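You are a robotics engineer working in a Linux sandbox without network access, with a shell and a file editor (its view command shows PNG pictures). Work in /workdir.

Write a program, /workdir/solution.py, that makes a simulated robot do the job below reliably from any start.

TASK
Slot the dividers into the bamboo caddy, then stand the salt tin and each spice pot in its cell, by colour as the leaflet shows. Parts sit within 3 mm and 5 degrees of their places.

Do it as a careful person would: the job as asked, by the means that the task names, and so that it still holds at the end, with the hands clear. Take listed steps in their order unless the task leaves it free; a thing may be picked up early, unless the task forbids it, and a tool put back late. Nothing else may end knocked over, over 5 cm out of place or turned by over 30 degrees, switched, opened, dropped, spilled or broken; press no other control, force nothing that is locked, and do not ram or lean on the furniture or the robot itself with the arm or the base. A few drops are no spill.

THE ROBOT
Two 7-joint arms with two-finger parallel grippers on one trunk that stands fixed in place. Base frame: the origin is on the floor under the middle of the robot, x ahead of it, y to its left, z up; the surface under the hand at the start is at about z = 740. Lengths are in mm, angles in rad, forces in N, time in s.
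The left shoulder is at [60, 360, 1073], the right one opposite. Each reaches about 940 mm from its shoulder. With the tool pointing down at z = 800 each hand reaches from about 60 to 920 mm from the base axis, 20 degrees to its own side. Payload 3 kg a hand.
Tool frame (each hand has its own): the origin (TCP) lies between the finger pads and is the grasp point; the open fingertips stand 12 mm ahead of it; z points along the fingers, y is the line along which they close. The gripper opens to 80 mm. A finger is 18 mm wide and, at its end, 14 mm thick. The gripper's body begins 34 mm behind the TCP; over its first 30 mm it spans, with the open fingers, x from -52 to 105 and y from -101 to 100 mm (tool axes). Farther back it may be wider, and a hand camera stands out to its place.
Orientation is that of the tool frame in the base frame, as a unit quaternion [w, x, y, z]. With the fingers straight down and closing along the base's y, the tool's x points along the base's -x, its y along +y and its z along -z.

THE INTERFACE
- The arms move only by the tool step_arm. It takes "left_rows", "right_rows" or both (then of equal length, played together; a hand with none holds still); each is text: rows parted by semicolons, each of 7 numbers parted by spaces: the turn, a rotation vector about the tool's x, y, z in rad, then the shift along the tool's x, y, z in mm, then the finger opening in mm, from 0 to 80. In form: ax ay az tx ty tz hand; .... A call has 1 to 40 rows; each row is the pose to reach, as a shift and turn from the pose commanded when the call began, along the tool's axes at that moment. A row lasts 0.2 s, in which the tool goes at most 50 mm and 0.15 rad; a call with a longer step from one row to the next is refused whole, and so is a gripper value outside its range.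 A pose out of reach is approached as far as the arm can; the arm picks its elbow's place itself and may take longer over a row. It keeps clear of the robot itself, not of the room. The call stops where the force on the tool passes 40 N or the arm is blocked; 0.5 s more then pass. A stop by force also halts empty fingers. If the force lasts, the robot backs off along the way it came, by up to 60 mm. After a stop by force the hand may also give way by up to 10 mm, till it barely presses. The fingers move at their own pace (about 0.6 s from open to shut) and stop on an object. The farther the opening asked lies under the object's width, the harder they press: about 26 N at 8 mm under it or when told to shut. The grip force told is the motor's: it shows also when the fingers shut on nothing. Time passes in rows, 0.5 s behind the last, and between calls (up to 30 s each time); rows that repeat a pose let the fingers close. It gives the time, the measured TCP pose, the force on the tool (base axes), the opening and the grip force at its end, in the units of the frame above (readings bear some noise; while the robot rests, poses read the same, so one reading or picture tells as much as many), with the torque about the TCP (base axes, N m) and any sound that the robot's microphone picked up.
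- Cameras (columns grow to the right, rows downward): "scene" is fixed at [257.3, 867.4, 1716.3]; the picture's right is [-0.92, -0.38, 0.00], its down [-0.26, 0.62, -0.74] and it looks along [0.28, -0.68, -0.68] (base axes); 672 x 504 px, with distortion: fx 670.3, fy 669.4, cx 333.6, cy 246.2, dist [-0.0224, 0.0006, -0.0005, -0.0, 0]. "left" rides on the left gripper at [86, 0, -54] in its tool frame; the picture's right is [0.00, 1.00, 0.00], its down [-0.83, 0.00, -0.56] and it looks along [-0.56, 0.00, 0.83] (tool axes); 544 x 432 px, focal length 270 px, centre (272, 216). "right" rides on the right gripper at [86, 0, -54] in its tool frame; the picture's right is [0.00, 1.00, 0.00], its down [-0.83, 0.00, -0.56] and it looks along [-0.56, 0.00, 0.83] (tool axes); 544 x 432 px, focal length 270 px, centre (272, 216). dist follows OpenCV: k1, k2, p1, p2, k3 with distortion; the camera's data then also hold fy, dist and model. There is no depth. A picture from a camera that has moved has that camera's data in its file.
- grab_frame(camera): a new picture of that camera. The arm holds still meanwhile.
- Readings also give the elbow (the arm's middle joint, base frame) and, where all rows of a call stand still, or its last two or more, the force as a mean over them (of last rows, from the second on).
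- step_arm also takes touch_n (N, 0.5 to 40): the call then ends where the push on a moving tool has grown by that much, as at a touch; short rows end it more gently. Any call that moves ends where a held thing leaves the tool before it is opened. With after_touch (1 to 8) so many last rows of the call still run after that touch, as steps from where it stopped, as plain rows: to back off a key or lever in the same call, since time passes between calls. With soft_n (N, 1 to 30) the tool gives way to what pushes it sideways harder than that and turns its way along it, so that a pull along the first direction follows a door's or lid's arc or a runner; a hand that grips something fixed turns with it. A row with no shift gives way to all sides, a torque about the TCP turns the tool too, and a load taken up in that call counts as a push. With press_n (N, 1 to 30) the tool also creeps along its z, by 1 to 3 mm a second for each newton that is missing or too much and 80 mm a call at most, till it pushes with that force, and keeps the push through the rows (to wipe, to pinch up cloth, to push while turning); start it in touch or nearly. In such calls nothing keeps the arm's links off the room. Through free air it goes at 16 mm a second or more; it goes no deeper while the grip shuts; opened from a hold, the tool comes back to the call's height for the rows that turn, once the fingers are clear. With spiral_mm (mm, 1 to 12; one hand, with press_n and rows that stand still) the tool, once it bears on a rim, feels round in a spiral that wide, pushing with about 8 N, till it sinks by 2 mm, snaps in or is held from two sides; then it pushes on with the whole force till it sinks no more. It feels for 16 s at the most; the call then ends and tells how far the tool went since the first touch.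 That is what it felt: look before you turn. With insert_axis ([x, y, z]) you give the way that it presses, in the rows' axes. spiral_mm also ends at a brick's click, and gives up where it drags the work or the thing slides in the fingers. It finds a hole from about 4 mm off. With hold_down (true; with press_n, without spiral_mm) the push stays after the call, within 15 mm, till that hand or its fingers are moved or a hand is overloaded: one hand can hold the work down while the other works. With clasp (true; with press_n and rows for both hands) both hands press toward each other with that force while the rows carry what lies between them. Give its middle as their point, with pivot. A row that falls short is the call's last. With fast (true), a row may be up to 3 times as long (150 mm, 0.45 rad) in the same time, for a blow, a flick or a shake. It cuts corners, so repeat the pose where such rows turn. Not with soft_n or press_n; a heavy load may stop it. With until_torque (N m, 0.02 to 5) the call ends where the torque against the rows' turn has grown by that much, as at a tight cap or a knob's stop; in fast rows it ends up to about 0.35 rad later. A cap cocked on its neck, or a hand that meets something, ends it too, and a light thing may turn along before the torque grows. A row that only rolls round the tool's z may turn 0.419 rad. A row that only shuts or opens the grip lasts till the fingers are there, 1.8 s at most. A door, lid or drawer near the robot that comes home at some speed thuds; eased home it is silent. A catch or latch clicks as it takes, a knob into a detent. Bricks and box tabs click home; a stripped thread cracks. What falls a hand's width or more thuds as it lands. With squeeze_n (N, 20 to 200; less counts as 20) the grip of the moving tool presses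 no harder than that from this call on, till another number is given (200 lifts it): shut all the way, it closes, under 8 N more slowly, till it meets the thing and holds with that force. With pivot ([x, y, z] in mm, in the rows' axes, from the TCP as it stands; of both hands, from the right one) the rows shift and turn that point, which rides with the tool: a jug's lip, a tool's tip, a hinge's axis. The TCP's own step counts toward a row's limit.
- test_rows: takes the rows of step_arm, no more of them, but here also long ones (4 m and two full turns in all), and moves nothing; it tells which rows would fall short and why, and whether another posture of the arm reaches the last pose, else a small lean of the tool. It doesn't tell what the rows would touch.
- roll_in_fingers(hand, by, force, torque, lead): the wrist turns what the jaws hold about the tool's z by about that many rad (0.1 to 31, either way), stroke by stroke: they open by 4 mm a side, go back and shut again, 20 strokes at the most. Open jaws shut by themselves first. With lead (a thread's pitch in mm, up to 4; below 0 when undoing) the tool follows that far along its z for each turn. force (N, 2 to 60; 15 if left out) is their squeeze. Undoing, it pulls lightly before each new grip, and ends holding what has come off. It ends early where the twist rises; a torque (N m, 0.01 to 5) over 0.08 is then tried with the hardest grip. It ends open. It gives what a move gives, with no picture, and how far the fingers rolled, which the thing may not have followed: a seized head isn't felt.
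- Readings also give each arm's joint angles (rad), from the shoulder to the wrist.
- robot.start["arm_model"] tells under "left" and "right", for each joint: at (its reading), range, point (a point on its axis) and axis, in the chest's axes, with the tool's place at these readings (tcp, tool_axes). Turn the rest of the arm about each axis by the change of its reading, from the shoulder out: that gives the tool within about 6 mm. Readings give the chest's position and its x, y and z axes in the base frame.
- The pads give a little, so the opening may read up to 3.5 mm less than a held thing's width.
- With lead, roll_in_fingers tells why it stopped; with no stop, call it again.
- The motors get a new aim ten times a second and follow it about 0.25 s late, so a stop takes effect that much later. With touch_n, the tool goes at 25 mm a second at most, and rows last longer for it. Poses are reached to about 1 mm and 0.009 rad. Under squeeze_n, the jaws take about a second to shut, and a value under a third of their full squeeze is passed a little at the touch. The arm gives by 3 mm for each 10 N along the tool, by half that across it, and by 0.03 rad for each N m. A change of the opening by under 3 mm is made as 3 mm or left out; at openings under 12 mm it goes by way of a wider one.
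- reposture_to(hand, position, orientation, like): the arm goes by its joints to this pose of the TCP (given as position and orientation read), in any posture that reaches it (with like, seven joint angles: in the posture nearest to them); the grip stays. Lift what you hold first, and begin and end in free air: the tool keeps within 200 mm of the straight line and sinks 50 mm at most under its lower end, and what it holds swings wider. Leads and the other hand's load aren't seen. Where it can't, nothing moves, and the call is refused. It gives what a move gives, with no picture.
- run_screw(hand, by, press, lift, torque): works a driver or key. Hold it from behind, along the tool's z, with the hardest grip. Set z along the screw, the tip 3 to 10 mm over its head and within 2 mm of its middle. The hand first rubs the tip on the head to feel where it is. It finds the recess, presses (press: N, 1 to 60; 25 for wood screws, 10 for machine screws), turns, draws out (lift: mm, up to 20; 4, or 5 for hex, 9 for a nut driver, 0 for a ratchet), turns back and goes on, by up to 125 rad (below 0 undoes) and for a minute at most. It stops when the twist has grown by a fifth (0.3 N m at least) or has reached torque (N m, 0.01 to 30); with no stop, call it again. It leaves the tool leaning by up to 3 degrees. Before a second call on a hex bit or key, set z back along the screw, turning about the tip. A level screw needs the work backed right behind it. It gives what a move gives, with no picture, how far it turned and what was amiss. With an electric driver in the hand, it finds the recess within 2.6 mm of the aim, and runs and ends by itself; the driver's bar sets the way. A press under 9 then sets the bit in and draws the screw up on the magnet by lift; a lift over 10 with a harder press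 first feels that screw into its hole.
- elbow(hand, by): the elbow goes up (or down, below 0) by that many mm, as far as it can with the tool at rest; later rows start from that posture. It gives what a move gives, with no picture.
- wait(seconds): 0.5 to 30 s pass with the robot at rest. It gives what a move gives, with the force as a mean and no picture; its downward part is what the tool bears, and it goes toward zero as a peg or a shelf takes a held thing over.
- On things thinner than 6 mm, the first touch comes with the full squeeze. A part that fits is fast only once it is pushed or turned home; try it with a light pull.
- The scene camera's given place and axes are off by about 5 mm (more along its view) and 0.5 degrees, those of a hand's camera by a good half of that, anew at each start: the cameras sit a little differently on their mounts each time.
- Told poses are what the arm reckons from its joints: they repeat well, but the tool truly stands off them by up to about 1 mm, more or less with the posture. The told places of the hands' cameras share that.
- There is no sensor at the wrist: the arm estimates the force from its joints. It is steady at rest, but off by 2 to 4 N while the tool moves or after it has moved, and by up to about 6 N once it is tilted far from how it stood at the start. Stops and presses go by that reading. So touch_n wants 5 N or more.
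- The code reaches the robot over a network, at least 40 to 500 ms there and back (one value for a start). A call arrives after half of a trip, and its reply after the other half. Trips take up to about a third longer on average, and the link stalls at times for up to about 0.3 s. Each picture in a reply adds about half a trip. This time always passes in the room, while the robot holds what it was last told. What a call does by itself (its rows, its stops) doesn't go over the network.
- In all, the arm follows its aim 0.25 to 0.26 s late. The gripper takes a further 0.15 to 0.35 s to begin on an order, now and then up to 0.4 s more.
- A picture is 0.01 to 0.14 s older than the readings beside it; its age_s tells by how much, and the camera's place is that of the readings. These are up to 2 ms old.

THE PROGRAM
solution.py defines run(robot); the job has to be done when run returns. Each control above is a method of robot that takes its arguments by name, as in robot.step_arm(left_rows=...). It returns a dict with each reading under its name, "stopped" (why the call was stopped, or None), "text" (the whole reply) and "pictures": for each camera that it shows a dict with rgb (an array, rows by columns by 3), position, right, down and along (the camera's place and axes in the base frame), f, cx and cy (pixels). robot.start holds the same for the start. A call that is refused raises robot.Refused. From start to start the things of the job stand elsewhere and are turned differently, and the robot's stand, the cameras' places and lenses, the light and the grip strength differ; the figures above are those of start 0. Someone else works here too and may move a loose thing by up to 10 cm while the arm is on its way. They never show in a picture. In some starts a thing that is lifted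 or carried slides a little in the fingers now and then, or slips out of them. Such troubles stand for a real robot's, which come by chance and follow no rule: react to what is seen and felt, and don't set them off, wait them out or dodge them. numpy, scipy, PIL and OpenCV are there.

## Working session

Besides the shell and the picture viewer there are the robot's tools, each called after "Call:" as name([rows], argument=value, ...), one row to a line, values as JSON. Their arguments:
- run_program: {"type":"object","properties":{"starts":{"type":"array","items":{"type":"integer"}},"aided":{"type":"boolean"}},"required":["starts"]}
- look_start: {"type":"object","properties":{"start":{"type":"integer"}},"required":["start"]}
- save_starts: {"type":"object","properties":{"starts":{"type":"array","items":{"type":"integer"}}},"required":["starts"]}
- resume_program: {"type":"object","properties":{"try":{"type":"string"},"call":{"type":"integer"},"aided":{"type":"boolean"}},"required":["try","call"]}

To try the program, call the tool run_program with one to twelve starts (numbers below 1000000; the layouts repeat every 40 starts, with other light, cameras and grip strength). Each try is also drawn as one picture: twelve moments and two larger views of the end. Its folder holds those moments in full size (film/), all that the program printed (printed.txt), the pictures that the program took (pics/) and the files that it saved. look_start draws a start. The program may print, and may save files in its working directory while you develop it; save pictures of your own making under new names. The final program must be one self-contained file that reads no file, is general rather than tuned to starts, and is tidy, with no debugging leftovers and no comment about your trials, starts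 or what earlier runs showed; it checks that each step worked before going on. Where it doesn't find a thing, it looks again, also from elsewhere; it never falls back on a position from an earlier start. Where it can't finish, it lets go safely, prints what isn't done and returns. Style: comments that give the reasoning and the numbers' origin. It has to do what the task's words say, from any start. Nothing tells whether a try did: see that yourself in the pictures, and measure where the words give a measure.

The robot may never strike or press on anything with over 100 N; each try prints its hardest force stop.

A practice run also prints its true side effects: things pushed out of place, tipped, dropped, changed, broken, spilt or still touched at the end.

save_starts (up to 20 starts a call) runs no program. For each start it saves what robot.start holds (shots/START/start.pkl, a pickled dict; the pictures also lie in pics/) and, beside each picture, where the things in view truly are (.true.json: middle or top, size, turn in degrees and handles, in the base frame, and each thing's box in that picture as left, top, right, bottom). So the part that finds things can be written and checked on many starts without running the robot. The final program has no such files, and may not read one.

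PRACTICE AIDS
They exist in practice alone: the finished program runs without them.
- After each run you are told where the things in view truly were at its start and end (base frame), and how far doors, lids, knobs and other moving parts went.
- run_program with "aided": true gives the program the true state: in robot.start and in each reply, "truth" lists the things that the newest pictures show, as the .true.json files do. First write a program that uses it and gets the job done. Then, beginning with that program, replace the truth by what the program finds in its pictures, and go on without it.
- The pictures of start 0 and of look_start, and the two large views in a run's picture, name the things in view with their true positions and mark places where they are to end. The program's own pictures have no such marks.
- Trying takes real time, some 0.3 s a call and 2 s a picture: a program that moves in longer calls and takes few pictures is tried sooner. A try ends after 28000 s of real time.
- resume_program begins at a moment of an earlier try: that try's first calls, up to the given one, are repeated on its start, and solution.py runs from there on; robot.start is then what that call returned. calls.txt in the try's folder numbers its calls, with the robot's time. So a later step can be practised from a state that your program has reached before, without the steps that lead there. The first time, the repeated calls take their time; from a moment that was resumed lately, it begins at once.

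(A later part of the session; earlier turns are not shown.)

Call:
run_program(starts=[92,93,94,95,96,97,98,99,100,101,102,103], aided=true)

```text
start 92: the program ran to its end; ended at 559 s after 323 calls; force stops 0; side effects: none; picture: runs/037_start92/film.png
truly, at the start (base frame, mm): bamboo caddy middle [746.0, 17.0, 763.0], turned -87.0 degrees; long divider middle [679.0, 342.0, 768.0], turned -7.0 degrees; cross divider middle [624.0, 304.0, 768.0], turned -7.0 degrees; cross divider middle [618.0, 259.0, 768.0], turned -7.0 degrees; short divider middle [754.0, 265.0, 768.0], turned -7.0 degrees; paprika pot middle [506.0, -308.0, 783.0], turned -46.0 degrees; turmeric pot middle [772.0, -181.0, 783.0], turned -94.0 degrees; oregano pot middle [875.0, -269.0, 783.0], turned -95.0 degrees; cumin pot middle [584.0, -46.0, 783.0], turned -169.0 degrees; pepper pot middle [645.0, -222.0, 783.0], turned 11.0 degrees; juniper pot middle [480.0, -68.0, 783.0], turned 86.0 degrees; sea salt tin middle [541.0, 58.0, 781.0], turned 172.0 degrees; divider holder middle [674.0, 297.0, 749.0], turned -97.0 degrees; pulp strainer middle [645.0, -430.0, 755.0], turned -90.0 degrees
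truly, at the end (base frame, mm): bamboo caddy middle [746.0, 16.0, 763.0], turned -87.0 degrees; long divider middle [746.0, 16.0, 766.0], turned -87.0 degrees; cross divider middle [750.0, -44.0, 766.0], turned -177.0 degrees; cross divider middle [743.0, 76.0, 766.0], turned 3.0 degrees; short divider middle [718.0, 14.0, 766.0], turned 3.0 degrees; paprika pot middle [711.0, 104.0, 789.0], turned -14.0 degrees; turmeric pot middle [715.0, 44.0, 789.0], turned 2.0 degrees; oregano pot middle [719.0, -15.0, 789.0], turned -96.0 degrees; cumin pot middle [722.0, -75.0, 789.0], turned 167.0 degrees; pepper pot middle [772.0, 108.0, 789.0], turned -25.0 degrees; juniper pot middle [781.0, -72.0, 789.0], turned 104.0 degrees; sea salt tin middle [777.0, 17.0, 787.0], turned 93.0 degrees; pulp strainer middle [645.0, -430.0, 755.0], turned -90.0 degrees; drip dish middle [605.0, -575.0, 749.0], turned -90.0 degrees
Trouble: the left arm did not arrive: stopped in row 5 (left hand): the held thing left the tool; the commanded pose is now the measured one.
Trouble: the left arm did not arrive: stopped in row 5 (left hand): the held thing left the tool; the commanded pose is now the measured one.
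Done.
[323 calls, 101 pictures, robot 558.5 s, real 1180 s]

start 93: the program ran to its end; ended at 579 s after 286 calls; force stops 0; side effects: none; picture: runs/037_start93/film.png
truly, at the start (base frame, mm): bamboo caddy middle [773.0, -4.0, 763.0], turned -87.0 degrees; long divider middle [601.0, 277.0, 768.0], turned -10.0 degrees; cross divider middle [544.0, 241.0, 768.0], turned -10.0 degrees; cross divider middle [537.0, 196.0, 768.0], turned -10.0 degrees; short divider middle [672.0, 197.0, 768.0], turned -10.0 degrees; paprika pot middle [688.0, -294.0, 783.0], turned 124.0 degrees; turmeric pot middle [773.0, -188.0, 783.0], turned -96.0 degrees; oregano pot middle [796.0, -311.0, 783.0], turned 65.0 degrees; cumin pot middle [618.0, -72.0, 783.0], turned -71.0 degrees; pepper pot middle [691.0, -197.0, 783.0], turned -68.0 degrees; juniper pot middle [476.0, -166.0, 783.0], turned -125.0 degrees; sea salt tin middle [596.0, 44.0, 781.0], turned 44.0 degrees; pulp strainer middle [645.0, -430.0, 755.0], turned -90.0 degrees; divider holder middle [594.0, 233.0, 749.0], turned -100.0 degrees; drip dish middle [605.0, -575.0, 749.0], turned -90.0 degrees; spouted juice bowl middle [766.0, -521.0, 762.0], turned -102.0 degrees
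truly, at the end (base frame, mm): bamboo caddy middle [774.0, -4.0, 763.0], turned -87.0 degrees; long divider middle [774.0, -4.0, 766.0], turned -87.0 degrees; cross divider middle [778.0, -64.0, 766.0], turned 3.0 degrees; cross divider middle [771.0, 56.0, 766.0], turned -177.0 degrees; short divider middle [746.0, -6.0, 766.0], turned 3.0 degrees; paprika pot middle [740.0, 85.0, 789.0], turned 98.0 degrees; turmeric pot middle [742.0, 24.0, 789.0], turned -6.0 degrees; oregano pot middle [748.0, -35.0, 789.0], turned 43.0 degrees; cumin pot middle [749.0, -94.0, 789.0], turned -101.0 degrees; pepper pot middle [800.0, 88.0, 789.0], turned -118.0 degrees; juniper pot middle [810.0, -93.0, 789.0], turned -121.0 degrees; sea salt tin middle [805.0, -3.0, 787.0], turned 93.0 degrees; pulp strainer middle [645.0, -430.0, 755.0], turned -90.0 degrees; drip dish middle [605.0, -575.0, 749.0], turned -90.0 degrees; divider holder middle [593.0, 232.0, 749.0], turned -99.0 degrees
Done.
[286 calls, 92 pictures, robot 578.5 s, real 1220 s]

start 94: the program ran to its end; ended at 527 s after 288 calls; force stops 0; side effects: none; picture: runs/037_start94/film.png
truly, at the start (base frame, mm): bamboo caddy middle [739.0, 119.0, 763.0], turned -98.0 degrees; long divider middle [713.0, 438.0, 768.0], turned 24.0 degrees; cross divider middle [685.0, 377.0, 768.0], turned 24.0 degrees; cross divider middle [703.0, 336.0, 768.0], turned 24.0 degrees; short divider middle [816.0, 410.0, 768.0], turned 24.0 degrees; paprika pot middle [600.0, -152.0, 783.0], turned -38.0 degrees; turmeric pot middle [808.0, -103.0, 783.0], turned -56.0 degrees; oregano pot middle [710.0, -215.0, 783.0], turned -86.0 degrees; cumin pot middle [485.0, 141.0, 783.0], turned -162.0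 degrees; pepper pot middle [707.0, -104.0, 783.0], turned -71.0 degrees; juniper pot middle [583.0, -59.0, 783.0], turned 92.0 degrees; sea salt tin middle [569.0, 200.0, 781.0], turned 83.0 degrees; divider holder middle [731.0, 397.0, 749.0], turned -66.0 degrees; pulp strainer middle [645.0, -330.0, 755.0], turned -90.0 degrees; drip dish middle [605.0, -475.0, 749.0], turned -90.0 degrees
truly, at the end (base frame, mm): bamboo caddy middle [740.0, 120.0, 763.0], turned -99.0 degrees; long divider middle [740.0, 120.0, 766.0], turned -99.0 degrees; cross divider middle [749.0, 179.0, 766.0], turned -8.0 degrees; cross divider middle [732.0, 60.0, 766.0], turned -9.0 degrees; short divider middle [712.0, 124.0, 766.0], turned -8.0 degrees; paprika pot middle [724.0, 213.0, 789.0], turned 13.0 degrees; turmeric pot middle [716.0, 154.0, 789.0], turned -107.0 degrees; oregano pot middle [707.0, 95.0, 789.0], turned -129.0 degrees; cumin pot middle [697.0, 35.0, 789.0], turned 134.0 degrees; pepper pot middle [784.0, 204.0, 789.0], turned -121.0 degrees; juniper pot middle [757.0, 26.0, 789.0], turned 69.0 degrees; sea salt tin middle [770.0, 115.0, 787.0], turned 81.0 degrees; drip dish middle [605.0, -475.0, 749.0], turned -90.0 degrees; pulp strainer middle [645.0, -330.0, 755.0], turned -90.0 degrees
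Done.
[288 calls, 92 pictures, robot 527.0 s, real 1109 s]

start 95: the program ran to its end; ended at 504 s after 297 calls; force stops 0; side effects: none; picture: runs/037_start95/film.png
truly, at the start (base frame, mm): bamboo caddy middle [794.0, 46.0, 763.0], turned -93.0 degrees; long divider middle [761.0, 345.0, 768.0], turned -11.0 degrees; cross divider middle [703.0, 311.0, 768.0], turned -11.0 degrees; cross divider middle [695.0, 267.0, 768.0], turned -11.0 degrees; short divider middle [830.0, 264.0, 768.0], turned -11.0 degrees; paprika pot middle [579.0, -290.0, 783.0], turned 49.0 degrees; turmeric pot middle [839.0, -186.0, 783.0], turned -68.0 degrees; oregano pot middle [793.0, -312.0, 783.0], turned -13.0 degrees; cumin pot middle [541.0, -107.0, 783.0], turned -49.0 degrees; pepper pot middle [741.0, -146.0, 783.0], turned 126.0 degrees; juniper pot middle [651.0, -181.0, 783.0], turned 144.0 degrees; sea salt tin middle [650.0, 96.0, 781.0], turned 103.0 degrees; divider holder middle [752.0, 301.0, 749.0], turned -101.0 degrees; pulp strainer middle [695.0, -430.0, 755.0], turned -90.0 degrees
truly, at the end (base frame, mm): bamboo caddy middle [774.0, 46.0, 763.0], turned -93.0 degrees; long divider middle [774.0, 45.0, 766.0], turned -93.0 degrees; cross divider middle [771.0, -15.0, 766.0], turned -3.0 degrees; cross divider middle [777.0, 105.0, 766.0], turned 177.0 degrees; short divider middle [745.0, 47.0, 766.0], turned -3.0 degrees; paprika pot middle [749.0, 136.0, 789.0], turned 72.0 degrees; turmeric pot middle [745.0, 77.0, 789.0], turned -56.0 degrees; oregano pot middle [742.0, 17.0, 789.0], turned 92.0 degrees; cumin pot middle [741.0, -42.0, 789.0], turned -72.0 degrees; pepper pot middle [808.0, 133.0, 789.0],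 turned 72.0 degrees; juniper pot middle [800.0, -45.0, 789.0], turned 152.0 degrees; sea salt tin middle [803.0, 44.0, 787.0], turned 87.0 degrees
Done.
[297 calls, 95 pictures, robot 503.8 s, real 1073 s]

start 96: the program ran to its end; ended at 539 s after 293 calls; force stops 0; side effects: none; picture: runs/037_start96/film.png
truly, at the start (base frame, mm): bamboo caddy middle [719.0, 112.0, 763.0], turned -109.0 degrees; long divider middle [695.0, 422.0, 768.0], turned 7.0 degrees; cross divider middle [651.0, 371.0, 768.0], turned 7.0 degrees; cross divider middle [657.0, 327.0, 768.0], turned 7.0 degrees; short divider middle [786.0, 366.0, 768.0], turned 7.0 degrees; paprika pot middle [679.0, -186.0, 783.0], turned -60.0 degrees; turmeric pot middle [783.0, -93.0, 783.0], turned -103.0 degrees; oregano pot middle [794.0, -192.0, 783.0], turned -145.0 degrees; cumin pot middle [512.0, 17.0, 783.0], turned -79.0 degrees; pepper pot middle [677.0, -81.0, 783.0], turned -87.0 degrees; juniper pot middle [549.0, -78.0, 783.0], turned 6.0 degrees; sea salt tin middle [505.0, 178.0, 781.0], turned 180.0 degrees; pulp strainer middle [645.0, -330.0, 755.0], turned -90.0 degrees; drip dish middle [605.0, -475.0, 749.0], turned -90.0 degrees; spouted juice bowl middle [766.0, -421.0, 762.0], turned -102.0 degrees; divider holder middle [701.0, 377.0, 749.0], turned -83.0 degrees
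truly, at the end (base frame, mm): bamboo caddy middle [719.0, 113.0, 763.0], turned -109.0 degrees; long divider middle [719.0, 113.0, 766.0], turned -109.0 degrees; cross divider middle [700.0, 56.0, 766.0], turned -19.0 degrees; cross divider middle [739.0, 170.0, 766.0], turned -19.0 degrees; short divider middle [692.0, 122.0, 766.0], turned -19.0 degrees; paprika pot middle [720.0, 208.0, 789.0], turned -60.0 degrees; turmeric pot middle [702.0, 151.0, 789.0], turned -148.0 degrees; oregano pot middle [680.0, 95.0, 789.0], turned -72.0 degrees; cumin pot middle [662.0, 37.0, 789.0], turned -55.0 degrees; pepper pot middle [777.0, 188.0, 789.0], turned -99.0 degrees; juniper pot middle [719.0, 19.0, 789.0], turned 6.0 degrees; sea salt tin middle [748.0, 103.0, 787.0], turned 71.0 degrees; drip dish middle [605.0, -475.0, 749.0], turned -90.0 degrees; pulp strainer middle [645.0, -330.0, 755.0], turned -90.0 degrees
Done.
[293 calls, 92 pictures, robot 538.8 s, real 1143 s]

start 97: the program ran to its end; ended at 521 s after 311 calls; force stops 0; side effects: none; picture: runs/037_start97/film.png
truly, at the start (base frame, mm): bamboo caddy middle [763.0, 165.0, 763.0], turned -91.0 degrees; long divider middle [743.0, 444.0, 768.0], turned 1.0 degrees; cross divider middle [695.0, 398.0, 768.0], turned 1.0 degrees; cross divider middle [696.0, 353.0, 768.0], turned 1.0 degrees; short divider middle [828.0, 380.0, 768.0], turned 1.0 degrees; paprika pot middle [735.0, -170.0, 783.0], turned -82.0 degrees; turmeric pot middle [828.0, -59.0, 783.0], turned -16.0 degrees; oregano pot middle [855.0, -203.0, 783.0], turned 119.0 degrees; cumin pot middle [571.0, 17.0, 783.0], turned 4.0 degrees; pepper pot middle [751.0, -90.0, 783.0], turned -84.0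 degrees; juniper pot middle [635.0, -175.0, 783.0], turned 118.0 degrees; sea salt tin middle [569.0, 165.0, 781.0], turned 140.0 degrees; pulp strainer middle [695.0, -330.0, 755.0], turned -90.0 degrees; drip dish middle [655.0, -475.0, 749.0], turned -90.0 degrees; spouted juice bowl middle [816.0, -421.0, 762.0], turned -102.0 degrees
truly, at the end (base frame, mm): bamboo caddy middle [763.0, 167.0, 763.0], turned -91.0 degrees; long divider middle [763.0, 167.0, 766.0], turned -91.0 degrees; cross divider middle [762.0, 107.0, 766.0], turned -1.0 degrees; cross divider middle [764.0, 227.0, 766.0], turned -1.0 degrees; short divider middle [734.0, 167.0, 766.0], turned -1.0 degrees; paprika pot middle [735.0, 258.0, 789.0], turned -52.0 degrees; turmeric pot middle [735.0, 197.0, 789.0], turned 6.0 degrees; oregano pot middle [733.0, 138.0, 789.0], turned 111.0 degrees; cumin pot middle [732.0, 76.0, 789.0], turned 41.0 degrees; pepper pot middle [794.0, 256.0, 789.0], turned -137.0 degrees; juniper pot middle [792.0, 76.0, 789.0], turned 124.0 degrees; sea salt tin middle [794.0, 167.0, 787.0], turned 90.0 degrees; drip dish middle [655.0, -475.0, 749.0], turned -90.0 degrees
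Trouble: the black pot does not sit in its place.
Done.
[311 calls, 99 pictures, robot 521.4 s, real 1102 s]

start 98: the program ran to its end; ended at 585 s after 342 calls; force stops 0; side effects: none; picture: runs/037_start98/film.png
truly, at the start (base frame, mm): bamboo caddy middle [705.0, 15.0, 763.0], turned -91.0 degrees; long divider middle [636.0, 340.0, 768.0], turned 6.0 degrees; cross divider middle [591.0, 290.0, 768.0], turned 6.0 degrees; cross divider middle [596.0, 245.0, 768.0], turned 6.0 degrees; short divider middle [726.0, 283.0, 768.0], turned 6.0 degrees; paprika pot middle [564.0, -236.0, 783.0], turned -109.0 degrees; turmeric pot middle [757.0, -162.0, 783.0], turned -98.0 degrees; oregano pot middle [654.0, -275.0, 783.0], turned -64.0 degrees; cumin pot middle [557.0, -117.0, 783.0], turned -64.0 degrees; pepper pot middle [646.0, -168.0, 783.0], turned -45.0 degrees; juniper pot middle [448.0, -183.0, 783.0], turned 7.0 degrees; sea salt tin middle [513.0, 22.0, 781.0], turned 178.0 degrees; pulp strainer middle [595.0, -430.0, 755.0], turned -90.0 degrees; divider holder middle [641.0, 296.0, 749.0], turned -84.0 degrees; spouted juice bowl middle [716.0, -521.0, 762.0], turned -102.0 degrees; drip dish middle [555.0, -575.0, 749.0], turned -90.0 degrees
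truly, at the end (base frame, mm): bamboo caddy middle [706.0, 17.0, 763.0], turned -91.0 degrees; long divider middle [706.0, 17.0, 766.0], turned -92.0 degrees; cross divider middle [707.0, 77.0, 766.0], turned -1.0 degrees; cross divider middle [704.0, -43.0, 766.0], turned -2.0 degrees; short divider middle [677.0, 18.0, 766.0], turned -1.0 degrees; paprika pot middle [679.0, 109.0, 789.0], turned -21.0 degrees; turmeric pot middle [678.0, 48.0, 789.0], turned -129.0 degrees; oregano pot middle [676.0, -12.0, 789.0], turned -96.0 degrees; cumin pot middle [674.0, -72.0, 789.0], turned -97.0 degrees; pepper pot middle [738.0, 106.0, 789.0], turned -72.0 degrees; juniper pot middle [732.0, -74.0, 789.0], turned 26.0 degrees; sea salt tin middle [736.0, 15.0, 787.0], turned 89.0 degrees; pulp strainer middle [595.0, -430.0, 755.0], turned -90.0 degrees; drip dish middle [555.0, -575.0, 749.0], turned -90.0 degrees; divider holder middle [641.0, 296.0, 749.0], turned -83.0 degrees
Trouble: the right cross divider is stuck 17 mm over its seat.
Trouble: the right cross divider has caught on the rim.
Done.
[342 calls, 108 pictures, robot 585.3 s, real 1297 s]

start 99: the program ran to its end; ended at 480 s after 292 calls; force stops 0; side effects: none; picture: runs/037_start99/film.png
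truly, at the start (base frame, mm): bamboo caddy middle [719.0, 47.0, 763.0], turned -80.0 degrees; long divider middle [682.0, 344.0, 768.0], turned -10.0 degrees; cross divider middle [625.0, 308.0, 768.0], turned -10.0 degrees; cross divider middle [617.0, 264.0, 768.0], turned -10.0 degrees; short divider middle [752.0, 263.0, 768.0], turned -10.0 degrees; paprika pot middle [566.0, -260.0, 783.0], turned -49.0 degrees; turmeric pot middle [734.0, -156.0, 783.0], turned 83.0 degrees; oregano pot middle [834.0, -265.0, 783.0], turned -155.0 degrees; cumin pot middle [474.0, -41.0, 783.0], turned -18.0 degrees; pepper pot middle [582.0, -159.0, 783.0], turned -100.0 degrees; juniper pot middle [467.0, -136.0, 783.0], turned 61.0 degrees; sea salt tin middle [545.0, 70.0, 781.0], turned -74.0 degrees; divider holder middle [674.0, 299.0, 749.0], turned -100.0 degrees; pulp strainer middle [595.0, -430.0, 755.0], turned -90.0 degrees; drip dish middle [555.0, -575.0, 749.0], turned -90.0 degrees; spouted juice bowl middle [716.0, -521.0, 762.0], turned -102.0 degrees
truly, at the end (base frame, mm): bamboo caddy middle [719.0, 47.0, 763.0], turned -80.0 degrees; long divider middle [719.0, 47.0, 766.0], turned -80.0 degrees; cross divider middle [709.0, 106.0, 766.0], turned 9.0 degrees; cross divider middle [729.0, -12.0, 766.0], turned 9.0 degrees; short divider middle [691.0, 42.0, 766.0], turned 9.0 degrees; paprika pot middle [674.0, 129.0, 789.0], turned -11.0 degrees; turmeric pot middle [684.0, 72.0, 789.0], turned 61.0 degrees; oregano pot middle [693.0, 12.0, 789.0], turned -42.0 degrees; cumin pot middle [705.0, -45.0, 789.0], turned -41.0 degrees; pepper pot middle [734.0, 141.0, 789.0], turned -93.0 degrees; juniper pot middle [763.0, -37.0, 789.0], turned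 83.0 degrees; sea salt tin middle [749.0, 51.0, 787.0], turned -80.0 degrees; pulp strainer middle [595.0, -430.0, 755.0], turned -90.0 degrees; drip dish middle [555.0, -575.0, 749.0], turned -90.0 degrees
Done.
[292 calls, 92 pictures, robot 479.6 s, real 1048 s]

start 100: the program ran to its end; ended at 543 s after 297 calls; force stops 0; side effects: none; picture: runs/037_start100/film.png
truly, at the start (base frame, mm): bamboo caddy middle [786.0, 47.0, 763.0], turned -87.0 degrees; long divider middle [671.0, 352.0, 768.0], turned -17.0 degrees; cross divider middle [611.0, 324.0, 768.0], turned -17.0 degrees; cross divider middle [598.0, 281.0, 768.0], turned -17.0 degrees; short divider middle [732.0, 264.0, 768.0], turned -17.0 degrees; paprika pot middle [779.0, -255.0, 783.0], turned -5.0 degrees; turmeric pot middle [877.0, -197.0, 783.0], turned -160.0 degrees; oregano pot middle [854.0, -304.0, 783.0], turned 101.0 degrees; cumin pot middle [595.0, -28.0, 783.0], turned -22.0 degrees; pepper pot middle [718.0, -148.0, 783.0], turned 169.0 degrees; juniper pot middle [533.0, -107.0, 783.0], turned -107.0 degrees; sea salt tin middle [584.0, 77.0, 781.0], turned -132.0 degrees; divider holder middle [658.0, 309.0, 749.0], turned -107.0 degrees; pulp strainer middle [645.0, -380.0, 755.0], turned -90.0 degrees
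truly, at the end (base frame, mm): bamboo caddy middle [786.0, 45.0, 763.0], turned -87.0 degrees; long divider middle [786.0, 45.0, 766.0], turned -87.0 degrees; cross divider middle [790.0, -15.0, 766.0], turned 3.0 degrees; cross divider middle [783.0, 105.0, 766.0], turned 3.0 degrees; short divider middle [758.0, 43.0, 766.0], turned 3.0 degrees; paprika pot middle [752.0, 134.0, 789.0], turned -30.0 degrees; turmeric pot middle [755.0, 73.0, 789.0], turned -134.0 degrees; oregano pot middle [759.0, 14.0, 789.0], turned 118.0 degrees; cumin pot middle [761.0, -46.0, 789.0], turned 44.0 degrees; pepper pot middle [812.0, 136.0, 789.0], turned 116.0 degrees; juniper pot middle [822.0, -43.0, 789.0], turned -95.0 degrees; sea salt tin middle [817.0, 46.0, 787.0], turned -87.0 degrees; drip dish middle [605.0, -525.0, 749.0], turned -90.0 degrees; pulp strainer middle [645.0, -380.0, 755.0], turned -90.0 degrees
Trouble: the red pot is not where it was.
Done.
[297 calls, 95 pictures, robot 543.0 s, real 1146 s]

start 101: the program ran to its end; ended at 711 s after 322 calls; force stops 0; side effects: none; picture: runs/037_start101/film.png
truly, at the start (base frame, mm): bamboo caddy middle [806.0, 56.0, 763.0], turned -75.0 degrees; long divider middle [700.0, 387.0, 768.0], turned 26.0 degrees; cross divider middle [674.0, 325.0, 768.0], turned 26.0 degrees; cross divider middle [694.0, 284.0, 768.0], turned 26.0 degrees; short divider middle [804.0, 363.0, 768.0], turned 26.0 degrees; paprika pot middle [696.0, -221.0, 783.0], turned -47.0 degrees; turmeric pot middle [836.0, -162.0, 783.0], turned -178.0 degrees; oregano pot middle [775.0, -235.0, 783.0], turned -3.0 degrees; cumin pot middle [593.0, -11.0, 783.0], turned 15.0 degrees; pepper pot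 middle [746.0, -134.0, 783.0], turned -82.0 degrees; juniper pot middle [544.0, -180.0, 783.0], turned -89.0 degrees; sea salt tin middle [595.0, 163.0, 781.0], turned 9.0 degrees; pulp strainer middle [695.0, -380.0, 755.0], turned -90.0 degrees; divider holder middle [719.0, 347.0, 749.0], turned -64.0 degrees; drip dish middle [655.0, -525.0, 749.0], turned -90.0 degrees; spouted juice bowl middle [816.0, -471.0, 762.0], turned -102.0 degrees
truly, at the end (base frame, mm): bamboo caddy middle [807.0, 56.0, 763.0], turned -75.0 degrees; long divider middle [807.0, 56.0, 766.0], turned 105.0 degrees; cross divider middle [791.0, 114.0, 766.0], turned 15.0 degrees; cross divider middle [822.0, -2.0, 766.0], turned 15.0 degrees; short divider middle [779.0, 48.0, 766.0], turned 15.0 degrees; paprika pot middle [696.0, -221.0, 783.0], turned -47.0 degrees; turmeric pot middle [836.0, -162.0, 783.0], turned -178.0 degrees; oregano pot middle [775.0, -235.0, 783.0], turned -3.0 degrees; cumin pot middle [593.0, -11.0, 783.0], turned 15.0 degrees; pepper pot middle [812.0, 151.0, 789.0], turned -125.0 degrees; juniper pot middle [858.0, -21.0, 789.0], turned -47.0 degrees; sea salt tin middle [836.0, 63.0, 787.0], turned -75.0 degrees; drip dish middle [655.0, -525.0, 749.0], turned -90.0 degrees
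Trouble: the blue pot does not sit in its place.
Trouble: the blue pot is not where it was.
Trouble: the blue pot is not where it was.
Trouble: the blue pot is not where it was.
Trouble: the blue pot is not where it was.
Trouble: the blue pot is not where it was.
Trouble: the blue pot is not where it was.
Trouble: the blue pot is not where it was.
Trouble: the blue pot is not where it was.
Trouble: the blue pot does not sit in its place.
Not done. Not in the caddy: blue pot, red pot, yellow pot, green pot, orange pot
[322 calls, 109 pictures, robot 710.2 s, real 1357 s]

start 102: the program ran to its end; ended at 566 s after 285 calls; force stops 0; side effects: none; picture: runs/037_start102/film.png
truly, at the start (base frame, mm): bamboo caddy middle [714.0, 78.0, 763.0], turned -97.0 degrees; long divider middle [668.0, 348.0, 768.0], turned 2.0 degrees; cross divider middle [619.0, 302.0, 768.0], turned 2.0 degrees; cross divider middle [620.0, 257.0, 768.0], turned 2.0 degrees; short divider middle [753.0, 284.0, 768.0], turned 2.0 degrees; paprika pot middle [675.0, -279.0, 783.0], turned -170.0 degrees; turmeric pot middle [775.0, -145.0, 783.0], turned -122.0 degrees; oregano pot middle [783.0, -263.0, 783.0], turned 151.0 degrees; cumin pot middle [454.0, 19.0, 783.0], turned 155.0 degrees; pepper pot middle [693.0, -122.0, 783.0], turned -100.0 degrees; juniper pot middle [550.0, -105.0, 783.0], turned 106.0 degrees; sea salt tin middle [480.0, 126.0, 781.0], turned -21.0 degrees; pulp strainer middle [595.0, -380.0, 755.0], turned -90.0 degrees; divider holder middle [669.0, 303.0, 749.0], turned -88.0 degrees; spouted juice bowl middle [716.0, -471.0, 762.0], turned -102.0 degrees; drip dish middle [555.0, -525.0, 749.0], turned -90.0 degrees
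truly, at the end (base frame, mm): bamboo caddy middle [714.0, 79.0, 763.0], turned -97.0 degrees; long divider middle [714.0, 79.0, 766.0], turned -97.0 degrees; cross divider middle [722.0, 138.0, 766.0], turned -7.0 degrees; cross divider middle [707.0, 19.0, 766.0], turned -7.0 degrees; short divider middle [686.0, 82.0, 766.0], turned -7.0 degrees; paprika pot middle [695.0, 171.0, 789.0], turned -178.0 degrees; turmeric pot middle [687.0, 112.0, 789.0], turned -37.0 degrees; oregano pot middle [682.0, 53.0, 789.0], turned 118.0 degrees; cumin pot middle [674.0, -8.0, 789.0], turned -170.0 degrees; pepper pot middle [754.0, 164.0, 789.0], turned -143.0 degrees; juniper pot middle [733.0, -13.0, 789.0], turned 110.0 degrees; sea salt tin middle [744.0, 76.0, 787.0], turned -97.0 degrees; drip dish middle [555.0, -525.0, 749.0], turned -90.0 degrees; pulp strainer middle [595.0, -380.0, 755.0], turned -90.0 degrees
Done.
[285 calls, 92 pictures, robot 566.2 s, real 1190 s]

start 103: the program ran to its end; ended at 556 s after 290 calls; force stops 0; side effects: none; picture: runs/037_start103/film.png
truly, at the start (base frame, mm): bamboo caddy middle [687.0, 118.0, 763.0], turned -96.0 degrees; long divider middle [655.0, 437.0, 768.0], turned 20.0 degrees; cross divider middle [624.0, 377.0, 768.0], turned 20.0 degrees; cross divider middle [640.0, 335.0, 768.0], turned 20.0 degrees; short divider middle [757.0, 403.0, 768.0], turned 20.0 degrees; paprika pot middle [684.0, -210.0, 783.0], turned -96.0 degrees; turmeric pot middle [765.0, -74.0, 783.0], turned 8.0 degrees; oregano pot middle [764.0, -174.0, 783.0], turned 4.0 degrees; cumin pot middle [473.0, 43.0, 783.0], turned 33.0 degrees; pepper pot middle [677.0, -99.0, 783.0], turned -98.0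 degrees; juniper pot middle [475.0, -107.0, 783.0], turned 160.0 degrees; sea salt tin middle [514.0, 140.0, 781.0], turned 24.0 degrees; pulp strainer middle [595.0, -330.0, 755.0], turned -90.0 degrees; divider holder middle [671.0, 394.0, 749.0], turned -70.0 degrees; spouted juice bowl middle [716.0, -421.0, 762.0], turned -102.0 degrees; drip dish middle [555.0, -475.0, 749.0], turned -90.0 degrees
truly, at the end (base frame, mm): bamboo caddy middle [686.0, 117.0, 763.0], turned -96.0 degrees; long divider middle [686.0, 117.0, 766.0], turned -96.0 degrees; cross divider middle [692.0, 177.0, 766.0], turned -6.0 degrees; cross divider middle [680.0, 57.0, 766.0], turned -6.0 degrees; short divider middle [657.0, 120.0, 766.0], turned -6.0 degrees; paprika pot middle [667.0, 210.0, 789.0], turned -115.0 degrees; turmeric pot middle [660.0, 151.0, 789.0], turned -28.0 degrees; oregano pot middle [654.0, 91.0, 789.0], turned -29.0 degrees; cumin pot middle [647.0, 30.0, 789.0], turned 61.0 degrees; pepper pot middle [725.0, 203.0, 789.0], turned -119.0 degrees; juniper pot middle [706.0, 25.0, 789.0], turned 162.0 degrees; sea salt tin middle [716.0, 114.0, 787.0], turned 84.0 degrees; drip dish middle [555.0, -475.0, 749.0], turned -90.0 degrees; pulp strainer middle [595.0, -330.0, 755.0], turned -90.0 degrees
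Done.
[290 calls, 92 pictures, robot 555.8 s, real 1168 s]
```

```bash
cd /workdir && n=$(grep -n "PRINT Trouble: the blue" runs/037_start101/log.txt | head -1 | cut -d: -f1); sed -n $((n-22)),$((n+62))p runs/037_start101/log.txt | grep -v "fit pot \(red\|yellow\|green\|orange\)\|leaflet" | cut -c1-165
```

```text
  #200 t436.1 l n2 last[-0.001 -0.002 -0.003 0.896 -0.403 -0.743 0]  [859.1, -24.1, 946.9] w 37.0 F [2.0, -1.4, -1.0] q[0.3 1.0 0.2 1.0 0.1 0.5 -0.5] 
  #201 t440.2 l n14 last[0 0 0 44.1 0.069 53 0] {'touch_n': 7.0} [859.2, -24.0, 878.3] w 37.0 F [1.5, -2.1, -1.0] q[0.3 1.2 0.2 1.0 0.1 0.4 -0.6] 
  #202 PIC 68 left held juniper pot: true-believed (tool axes) [ 0.08  0.12 -0.39] tilt 0
     fit pot blue pics[68] S0.97 n61 moved [-0.13  0.09 -0.04] [ 0.04  0.11 -0.  ] err [ 0.06 -0.29 -0.28] dyaw -87.5 
     fit caddy wood pics[68] S0.85 n93 moved [-0.2   0.42  0.27] [-0.01 -0.04 -0.3 ] err [-0.62 -0.76  0.22] dyaw 0.2 
     fit caddy None pics[68] S0.86 n94 moved [-0.2   0.43  0.28] [-0.01 -0.03 -0.3 ] err [-0.6  -0.76  0.22] dyaw 0.2 
  #203 t442.7 l n2 last[0.002 -0.001 0.005 0.032 0.01 -0.069 0]  [859.2, -24.0, 877.7] w 37.0 F [1.6, -1.6, -1.4] q[0.3 1.2 0.3 1.0 0.1 0.4 -0.6] 
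PRESS_HOME left  
  #204 t448.7 l n25 last[-0 -0 0 31.6 -0.022 37.9 0] {'touch_n': 10} [858.9, -23.3, 830.9] w 37.0 F [0.2, -1.8, 4.1] q[0.3 1.3 0.3 0.9 0.1 0.4 -0.6] 
LET_GO left 
  #205 t451.0 l n2 last[-0 -0 0 0 0 0 47]  [858.9, -23.3, 830.8] w 47.1 F [1.1, -1.6, 0.9] q[0.3 1.3 0.3 0.9 0.1 0.4 -0.6] 
  #206 t453.4 l n6 last[-0 -0 0 -40.7 0.029 -48.8 47]  [859.4, -23.9, 892.1] w 47.1 F [1.6, -1.9, -0.4] q[0.3 1.2 0.3 1.0 0.1 0.4 -0.6] 
  #207 PIC 69 left 
     fit caddy wood pics[69] S0.82 n79 moved [-0.27  0.11  0.22] [-0.01 -0.04  0.02] err [-0.56 -0.45  0.44] dyaw 0.2 
     fit caddy None pics[69] S0.82 n79 moved [-0.27  0.11  0.22] [-0.01 -0.04  0.02] err [-0.56 -0.45  0.44] dyaw 0.2 
     fit caddy wood pics[69] S0.81 n78 moved [5.74 0.12 0.22] [-0.01 -0.04  0.02] err [-0.56 -0.46  0.44] dyaw 0.2 
     fit caddy None pics[69] S0.83 n80 moved [5.74 0.11 0.22] [-0.02 -0.04  0.02] err [-0.57 -0.46  0.44] dyaw 0.2 
     fit caddy wood pics[69] S0.83 n80 moved [-6.27  0.11  0.23] [-0.01 -0.04  0.02] err [-0.57 -0.45  0.44] dyaw 0.2 
     fit caddy None pics[69] S0.82 n79 moved [-6.27  0.11  0.23] [-0.01 -0.04  0.02] err [-0.57 -0.45  0.44] dyaw 0.2 
CHECK_SEAT blue pot  
     fit pot blue pics[69] S0.83 n40 moved [0.54 2.44 0.22] [-0.03 -0.19 -0.  ] err [-1.48  1.63  0.78] dyaw -87.8 
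     fit pot None pics[69] S0.83 n40 moved [0.5  2.72 0.3 ] [ 0.02 -0.16 -0.  ] err [-1.65  1.79  0.87] dyaw -87.8 
PRINT Trouble: the blue pot does not sit in its place.
RECOVER 
  #208 t456.1 l n2 last[-0 -0 0 0 -0 -0 47]  [859.4, -23.9, 892.1] w 47.1 F [1.7, -2.0, -0.4] q[0.3 1.2 0.3 1.0 0.1 0.4 -0.6] 
  #209 t457.5 l n2 last[-0 -0 0 0 -0 -0 47]  [859.5, -23.8, 892.1] w 47.1 F [1.7, -2.0, -0.4] q[0.3 1.2 0.3 1.0 0.1 0.4 -0.6] 
LOOK_AGAIN 
  #210 t460.8 l n11 last[-0.233 0.49 -0.647 -5.79 -44.2 -127 80]  [772.5, -0.8, 993.7] w 80.1 F [1.0, -1.3, -0.4] q[0.6 0.8 -0.1 1.1 0.1 1.1 0.3] 
  #211 PIC 70 left 
  #212 t465.9 l n16 last[-0.082 -0.176 1.57 -9.88 63.3 6.58 80]  [790.0, 60.2, 985.9] w 80.1 F [0.6, -2.0, -0.2] q[0.3 0.7 0.1 1.4 -0.1 0.7 -1.2] 
  #213 PIC 71 left 
     fit caddy wood pics[70, 71] S0.87 n973 moved [ 0.5  -0.21 -0.16] [ 0.02 -0.    0.1 ] err [-0.65 -1.    0.28] dyaw 0.3 
     fit pot blue pics[70, 71] S0.94 n100 moved [-0.35 -1.61 -0.14] [-0. -0. -0.] err [-0.58  0.25  0.65] dyaw -87.8 
PICK blue pot left 
GRASP blue pot left 
  #214 t471.3 l n13 last[-0.066 -0.393 -0.915 -63.7 40.9 120 62]  [858.6, -23.5, 892.6] w 62.0 F [1.4, -1.7, -0.1] q[0.3 1.1 0.2 1.0 0.2 0.4 -0.6] 
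  #215 PIC 72 left 
     fit pot blue pics[72] S0.74 n35 moved [0.47 2.1  0.04] [ 0.   -0.01  0.  ] err [-1.74  2.06  0.68] dyaw -87.8 
     fit pot None pics[72] S0.72 n34 moved [0.47 2.09 0.03] [ 0.   -0.01  0.  ] err [-1.73  2.05  0.68] dyaw -87.8 
  #216 t473.6 l n2 last[-0 0 0 1.6 0.461 -1.35 62]  [857.6, -21.6, 893.0] w 62.0 F [1.7, -2.6, -0.5] q[0.3 1.1 0.2 1.0 0.2 0.4 -0.6] 
  #217 t477.3 l n13 last[-0 0 -0 39.5 -0.158 46.9 62] {'touch_n': 7.0} [857.5, -21.3, 831.3] w 62.0 F [2.0, -2.0, 0.6] q[0.3 1.3 0.2 0.9 0.2 0.3 -0.7] 
  #218 PIC 73 left 
     fit pot blue pics[73] S0.67 n16 moved [-0.63 -8.85 -0.01] [ 0. -0. -0.] err [ 4.09 -4.63  0.68] dyaw -87.8 
     fit pot None pics[73] S0.75 n18 moved [-1.33 -8.19 -0.2 ] [ 0. -0.  0.] err [ 3.14 -4.66  0.5 ] dyaw -87.8 
PRINT Trouble: the blue pot is not where it was.
RECOVER 
  #219 t479.9 l n2 last[-0 0 -0 -0 0 0 62]  [857.6, -21.1, 831.4] w 62.0 F [1.9, -2.1, 0.8] q[0.3 1.3 0.2 0.9 0.2 0.3 -0.7] 
  #220 t482.2 l n6 last[-0 0 -0 -39.5 0.158 -46.9 62]  [857.1, -21.2, 892.5] w 62.0 F [2.2, -1.6, -0.5] q[0.3 1.1 0.2 1.0 0.2 0.4 -0.6] 
LOOK_AGAIN 
  #221 t485.5 l n11 last[-0.233 0.495 -0.649 -5.91 -44.1 -127 80]  [771.2, 1.8, 993.9] w 80.1 F [2.0, -0.8, -0.7] q[0.6 0.8 -0.2 1.1 0.2 1.1 0.3] 
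  #222 PIC 74 left 
  #223 t490.7 l n16 last[-0.082 -0.176 1.57 -9.88 63.3 6.58 80]  [788.1, 63.5, 985.2] w 80.1 F [1.4, -1.1, -0.2] q[0.3 0.7 0.0 1.4 -0.0 0.7 -1.3] 
  #224 PIC 75 left 
     fit caddy wood pics[74, 75] S0.88 n996 moved [ 0.11  0.15 -0.13] [ 0.01 -0.01  0.02] err [-0.48 -1.06  0.16] dyaw 0.3 
     fit pot blue pics[74, 75] S0.93 n97 moved [-0.52 -2.32 -0.12] [-0. -0.  0.] err [-0.46  0.05  0.57] dyaw -87.8 
PICK blue pot left 
GRASP blue pot left 
  #225 t496.1 l n13 last[-0.065 -0.393 -0.913 -66.4 43 121 62]  [858.5, -23.3, 892.0] w 62.0 F [1.5, -1.2, 0.9] q[0.4 1.1 0.1 1.0 0.4 0.4 -0.7] 
  #226 PIC 76 left 
     fit pot blue pics[76] S0.81 n38 moved [0.44 2.28 0.24] [-0.   -0.01  0.  ] err [-1.78  1.96  0.8 ] dyaw -87.8 
     fit pot None pics[76] S0.83 n39 moved [0.43 2.23 0.22] [-0.   -0.01  0.  ] err [-1.75  1.91  0.79] dyaw -87.8 
  #227 t498.4 l n2 last[-0 -0 0 1.71 0.404 -1.43 62]  [857.5, -21.5, 892.5] w 62.0 F [1.0, -1.4, 1.0] q[0.4 1.1 0.1 1.0 0.4 0.4 -0.7] 
  #228 t502.1 l n13 last[0 0 0 39.1 -0.173 46.5 62] {'touch_n': 7.0} [857.5, -21.2, 831.1] w 62.0 F [1.0, -1.8, 0.3] q[0.4 1.3 0.1 0.9 0.3 0.4 -0.7] 
  #229 PIC 77 left 
     fit pot blue pics[77] S0.75 n18 moved [-0.35 -8.32  0.03] [ 0. -0. -0.] err [ 3.91 -4.2   0.83] dyaw -87.8 
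     fit pot None pics[77] S0.75 n18 moved [-1.05 -7.63 -0.15] [ 0. -0.  0.] err [ 2.93 -4.21  0.64] dyaw -87.8 
PRINT Trouble: the blue pot is not where it was.
RECOVER 
  #230 t504.8 l n2 last[0 0 0 0 0 0 62]  [857.6, -21.1, 831.2] w 62.0 F [0.9, -1.9, 0.3] q[0.4 1.3 0.1 0.9 0.3 0.4 -0.7] 
  #231 t507.0 l n6 last[0 0 0 -39.1 0.173 -46.5 62]  [857.3, -21.8, 892.5] w 62.0 F [2.0, -2.7, -1.0] q[0.4 1.1 0.1 1.0 0.4 0.4 -0.7] 
LOOK_AGAIN 
  #232 t510.4 l n11 last[-0.233 0.495 -0.65 -5.49 -44 -128 80]  [771.0, 1.5, 993.9] w 80.1 F [1.0, -2.0, -0.2] q[0.7 0.8 -0.3 1.1 0.3 1.1 0.3] 
  #233 PIC 78 left 
  #234 t515.5 l n16 last[-0.082 -0.176 1.57 -9.88 63.3 6.58 80]  [788.3, 63.1, 984.8] w 80.1 F [1.7, -1.4, -1.2] q[0.4 0.7 -0.1 1.4 0.1 0.7 -1.3] 
  #235 PIC 79 left 
```

```bash
cd /workdir && n=$(grep -n "PRINT Trouble: the black" runs/037_start97/log.txt | head -1 | cut -d: -f1); sed -n $((n-10)),$((n+22))p runs/037_start97/log.txt | grep -v "fit pot \(red\|yellow\|green\|orange\)\|leaflet" | cut -c1-165
```

```text
  #185 t294.9 l n2 last[-0.003 -0.001 0.001 -0.126 -0.244 -0.097 0]  [794.7, 255.3, 877.2] w 37.0 F [1.3, 3.0, -1.4] q[-0.3 0.9 0.5 1.3 -0.1 1.0 -1.5] 
PRESS_HOME left  
  #186 t300.7 l n26 last[-0 -0 -0 16.3 0.912 47.4 0] {'touch_n': 10} [795.2, 255.8, 831.1] w 37.0 F [-0.2, 2.9, 5.0] q[-0.3 1.0 0.5 1.3 -0.1 0.9 -1.5] 
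LET_GO left 
  #187 t302.5 l n2 last[0 -0 0 0 0 0 47]  [795.2, 255.8, 831.1] w 47.0 F [2.0, 2.4, -0.3] q[-0.3 1.0 0.5 1.3 -0.1 0.9 -1.5] 
  #188 t304.1 l n5 last[0 -0 0 -15.1 -0.993 -43.4 47]  [794.7, 255.5, 872.9] w 47.0 F [2.2, 2.5, -4.1] q[-0.3 0.9 0.5 1.3 -0.1 1.0 -1.5] 
  #189 PIC 64 left 
     fit caddy wood pics[64] S0.96 n406 moved [-0.16  0.19  0.13] [ 0.03  0.01 -0.03] err [-0.89 -0.55 -0.  ] dyaw -0.2 
CHECK_SEAT black pot  
     fit pot black pics[64] S0.89 n59 moved [-2.22  1.82  0.63] [0.29 0.16 0.  ] err [-0.31  1.47  0.48] dyaw 75.8 
PRINT Trouble: the black pot does not sit in its place.
RECOVER 
  #190 t305.3 l n2 last[-0 -0 0 0 0 -0 47]  [794.7, 255.6, 872.7] w 47.0 F [2.1, 2.5, -4.1] q[-0.3 0.9 0.5 1.3 -0.1 1.0 -1.5] 
  #191 t306.3 l n2 last[-0 -0 0 -1.32 -0.077 -3.85 47]  [794.7, 255.5, 877.1] w 47.0 F [2.1, 1.1, -2.4] q[-0.3 0.9 0.5 1.3 -0.1 1.0 -1.5] 
LOOK_AGAIN 
  #192 t311.3 l n20 last[-0.31 0.22 -1.77 -51.2 -50.6 -118 80]  [746.4, 246.3, 1006.2] w 79.9 F [0.7, 2.6, -1.4] q[0.1 0.5 0.1 1.5 -0.0 1.1 0.4] 
  #193 PIC 65 left 
  #194 t314.8 l n14 last[0 0 1.57 -50 48.7 0 80]  [785.5, 304.4, 1006.6] w 79.9 F [-0.9, 1.6, -0.4] q[-0.1 0.6 0.3 1.3 -0.2 1.2 -1.2] 
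  #195 PIC 66 left 
     fit caddy wood pics[65, 66] S0.81 n1184 moved [-0.21 -0.13 -0.18] [0.06 0.04 0.05] err [-1.04 -0.35 -0.18] dyaw -0.1 
     fit caddy None pics[65, 66] S0.81 n1184 moved [-0.21 -0.13 -0.18] [0.06 0.04 0.05] err [-1.04 -0.35 -0.18] dyaw -0.1 
     fit caddy wood pics[65, 66] S0.81 n1182 moved [ 5.79 -0.13 -0.18] [0.06 0.04 0.05] err [-1.04 -0.35 -0.18] dyaw -0.1 
     fit caddy None pics[65, 66] S0.53 n772 moved [-0.8  -0.21  0.03] [0.05 0.03 0.05] err [-0.99  6.25  0.02] dyaw -0.1 
     fit caddy wood pics[65, 66] S0.81 n1184 moved [-6.21 -0.13 -0.18] [0.06 0.04 0.05] err [-1.04 -0.35 -0.18] dyaw -0.1 
     fit caddy None pics[65, 66] S0.56 n791 moved [-0.26 -0.14  0.  ] [0.04 0.01 0.06] err [-1.17 -6.28  0.  ] dyaw -0.1 
     fit pot black pics[65, 66] S0.85 n107 moved [ 0.54 -1.58 -0.13] [-0. -0.  0.] err [-1.08 -0.01  0.34] dyaw 75.8 
     fit pot None pics[65, 66] S0.84 n106 moved [ 0.53 -1.58 -0.13] [-0. -0.  0.] err [-1.09 -0.    0.35] dyaw 75.8 
     fit pot blue pics[65, 66] S1.00 n23 moved [-0.69  0.94 -0.  ] [ 0.  0. -0.] err [-2.05  1.2   0.04] dyaw 69.6 
```

```bash
cd /workdir && python dev/show.py 037_start101 69 72 73 2>&1 | tail -3; cat parts/30_vision.py | sed -n 150,257p
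```

```text
    return matrix


def sample(image, pixels):
    """The image's values at pixels of any array shape, interpolated."""
    flat = np.float32(pixels).reshape(-1, 2)
    rows = np.pad(flat, ((0, 1024 - len(flat) % 1024), (0, 0))).reshape(-1, 1024, 2)
    values = cv2.remap(image, rows, None, cv2.INTER_LINEAR, borderMode=cv2.BORDER_REPLICATE)
    return values.reshape(-1, *image.shape[2:])[:len(flat)].reshape(*pixels.shape[:-1], *image.shape[2:])


def best_peaks(curves, steps, reach):
    """Place and height of each curve's best peak within reach; near ones are preferred."""
    left, middle, right = curves[:, :-2], curves[:, 1:-1], curves[:, 2:]
    at = steps[1:-1]
    merit = middle * ((middle >= left) & (middle > right) & (np.abs(at) <= reach)) * np.exp(-(at / reach) ** 2)
    rows, best = np.arange(len(curves)), merit.argmax(1)
    a, b, c = left[rows, best], middle[rows, best], right[rows, best]
    part = np.clip(0.5 * (a - c) / np.minimum(a - 2 * b + c, -1e-6), -0.5, 0.5)
    return at[best] + part * (steps[1] - steps[0]), b * (merit[rows, best] > 0)


# Spreads (mm, rad) of a pose about its first guess, along and about x, y, z.
STANDING = (30, 30, 0.4, 0.002, 0.002, 0.3)
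TUMBLED = (30, 30, 10, 0.35, 0.15, 0.3)       # a divider that has fallen on the holder's plate and clips
PERCHED = (30, 30, 15, 0.35, 0.35, 0.3)       # any part that has fallen on the caddy
ARM_SLACK = np.array([0.4, 0.4, 0.4, 0.001, 0.001, 0.001])     # the told pose against the true one
SEAT_SPREAD = np.array([3, 3, 3, 0.006, 0.006, 0.006])        # a hand camera on its mount


class Fit:
    """A fitted pose, with how many edge points were found there out of how many should show."""

    def __init__(self, place, count, expected):
        self.place, self.count, self.expected = place, count, expected
        self.support = count / max(expected, 1)


def fit(shape, colour, guess, pictures, others=(), spread=STANDING, frame=None, doubt=6.0, calibrate=False):
    """Fit a shape's pose to the edges in pictures, beginning at a guess that is off by about doubt mm.

    The first rounds follow the outline of the shape's colour, which cannot be mistaken from
    afar; the last ones follow the exact edges. The spread holds in the given frame (else the
    shape's own). Each picture's pose has some slack, and with calibrate the camera's seat is
    fitted too.
    """
    frame = guess if frame is None else frame
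    inside_frame = inverse(frame) @ guess
    camera, seat = pictures[0].camera, pictures[0].camera.error
    slack = ARM_SLACK * (1 if len(pictures) > 1 else 1e-3)
    weights = np.concatenate([spread, SEAT_SPREAD * (1 if calibrate else 1e-4), np.tile(slack, len(pictures))]) ** -2.0
    state = np.zeros((len(pictures) + 2, 6))
    told = [picture.told for picture in pictures]
    rounds = [(doubt * k, True) for k in (1.5, 1, 0.6, 0.4) if doubt * k > 1.2] + [(0, False)] * 4
    for number, (wide, by_colour) in enumerate(rounds):
        moved = frame @ pose(state[0, :3], state[0, 3:])
        place = moved @ inside_frame
        blocks, terms = [], []
        for index, picture in enumerate(pictures):
            points, pixels, normals, outline = picture.edges(shape, place, list(others))
            # With the camera's blur, a glossy outline shows up to a pixel too far in.
            pixels = pixels - 0.5 * shape.glossy * outline[:, None] * normals
            if by_colour and colour:
                points, pixels, normals, outline = points[outline], pixels[outline], normals[outline], outline[outline]
            if len(points) == 0:
                continue
            local = apply(inverse(picture.eye) @ place, points)
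            zoom = picture.data["f"] / np.median(local[:, 2])        # pixels a millimetre
            reach = np.ceil(np.clip(wide * zoom, 3, 40))
            if by_colour and colour:
                offsets, clear = picture.colour_steps(pixels, normals, reach, colour)
            else:
                reach = 2 if number >= len(rounds) - 2 else reach
                offsets, clear = picture.contrast_steps(pixels, normals, reach)
            # How the pixel moves along its normal as the point moves in the camera's frame.
            pull = np.c_[normals, -(normals * local[:, :2]).sum(1) / local[:, 2]] * picture.data["f"] / local[:, 2:]
            in_frame = pull @ (inverse(picture.eye) @ moved)[:3, :3]
            block = np.zeros((len(points), len(state), 6))
            block[:, 0] = np.c_[in_frame, np.cross(apply(inside_frame, points), in_frame)]
            block[:, 1] = block[:, index + 2] = -np.c_[pull, np.cross(local, pull)]
            blocks.append(block.reshape(len(points), -1))
            # An edge counts as found within a pixel, or from close by within half a millimetre.
            limit = max(1 + 0.5 * shape.glossy, zoom / 2)
            terms.append(np.broadcast_arrays(offsets, clear, reach / 4, limit, outline | (not shape.glossy)))
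        if not blocks:
            result = Fit(guess, 0, 0)
            break
        jacobian = np.vstack(blocks)
        errors, clarity, scales, limits, judged = np.hstack(terms)
        step = np.zeros(state.size)
        for _ in range(4):
            # Neighbouring points share their errors, so each counts as if twice as noisy.
            trust = clarity / (1 + ((errors - jacobian @ step) / scales) ** 2) ** 1.5 / (2 * scales) ** 2
            normal = (jacobian.T * trust) @ jacobian + np.diag(weights)
            step = np.linalg.solve(normal, jacobian.T @ (trust * errors) - weights * state.ravel())
        state += step.reshape(state.shape)
        camera.error = seat @ pose(state[1, :3], state[1, 3:])
        for picture, original, shift in zip(pictures, told, state[2:]):
            picture.told = original @ pose(shift[:3], shift[3:])
        found = (np.abs(errors - jacobian @ step) < limits) & (clarity > 0.1)
        result = Fit(frame @ pose(state[0, :3], state[0, 3:]) @ inside_frame, int(found @ judged), int(judged.sum()))
    for picture, original in zip(pictures, told):
        picture.told = original
    if not calibrate:
        camera.error = seat
    return result
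```

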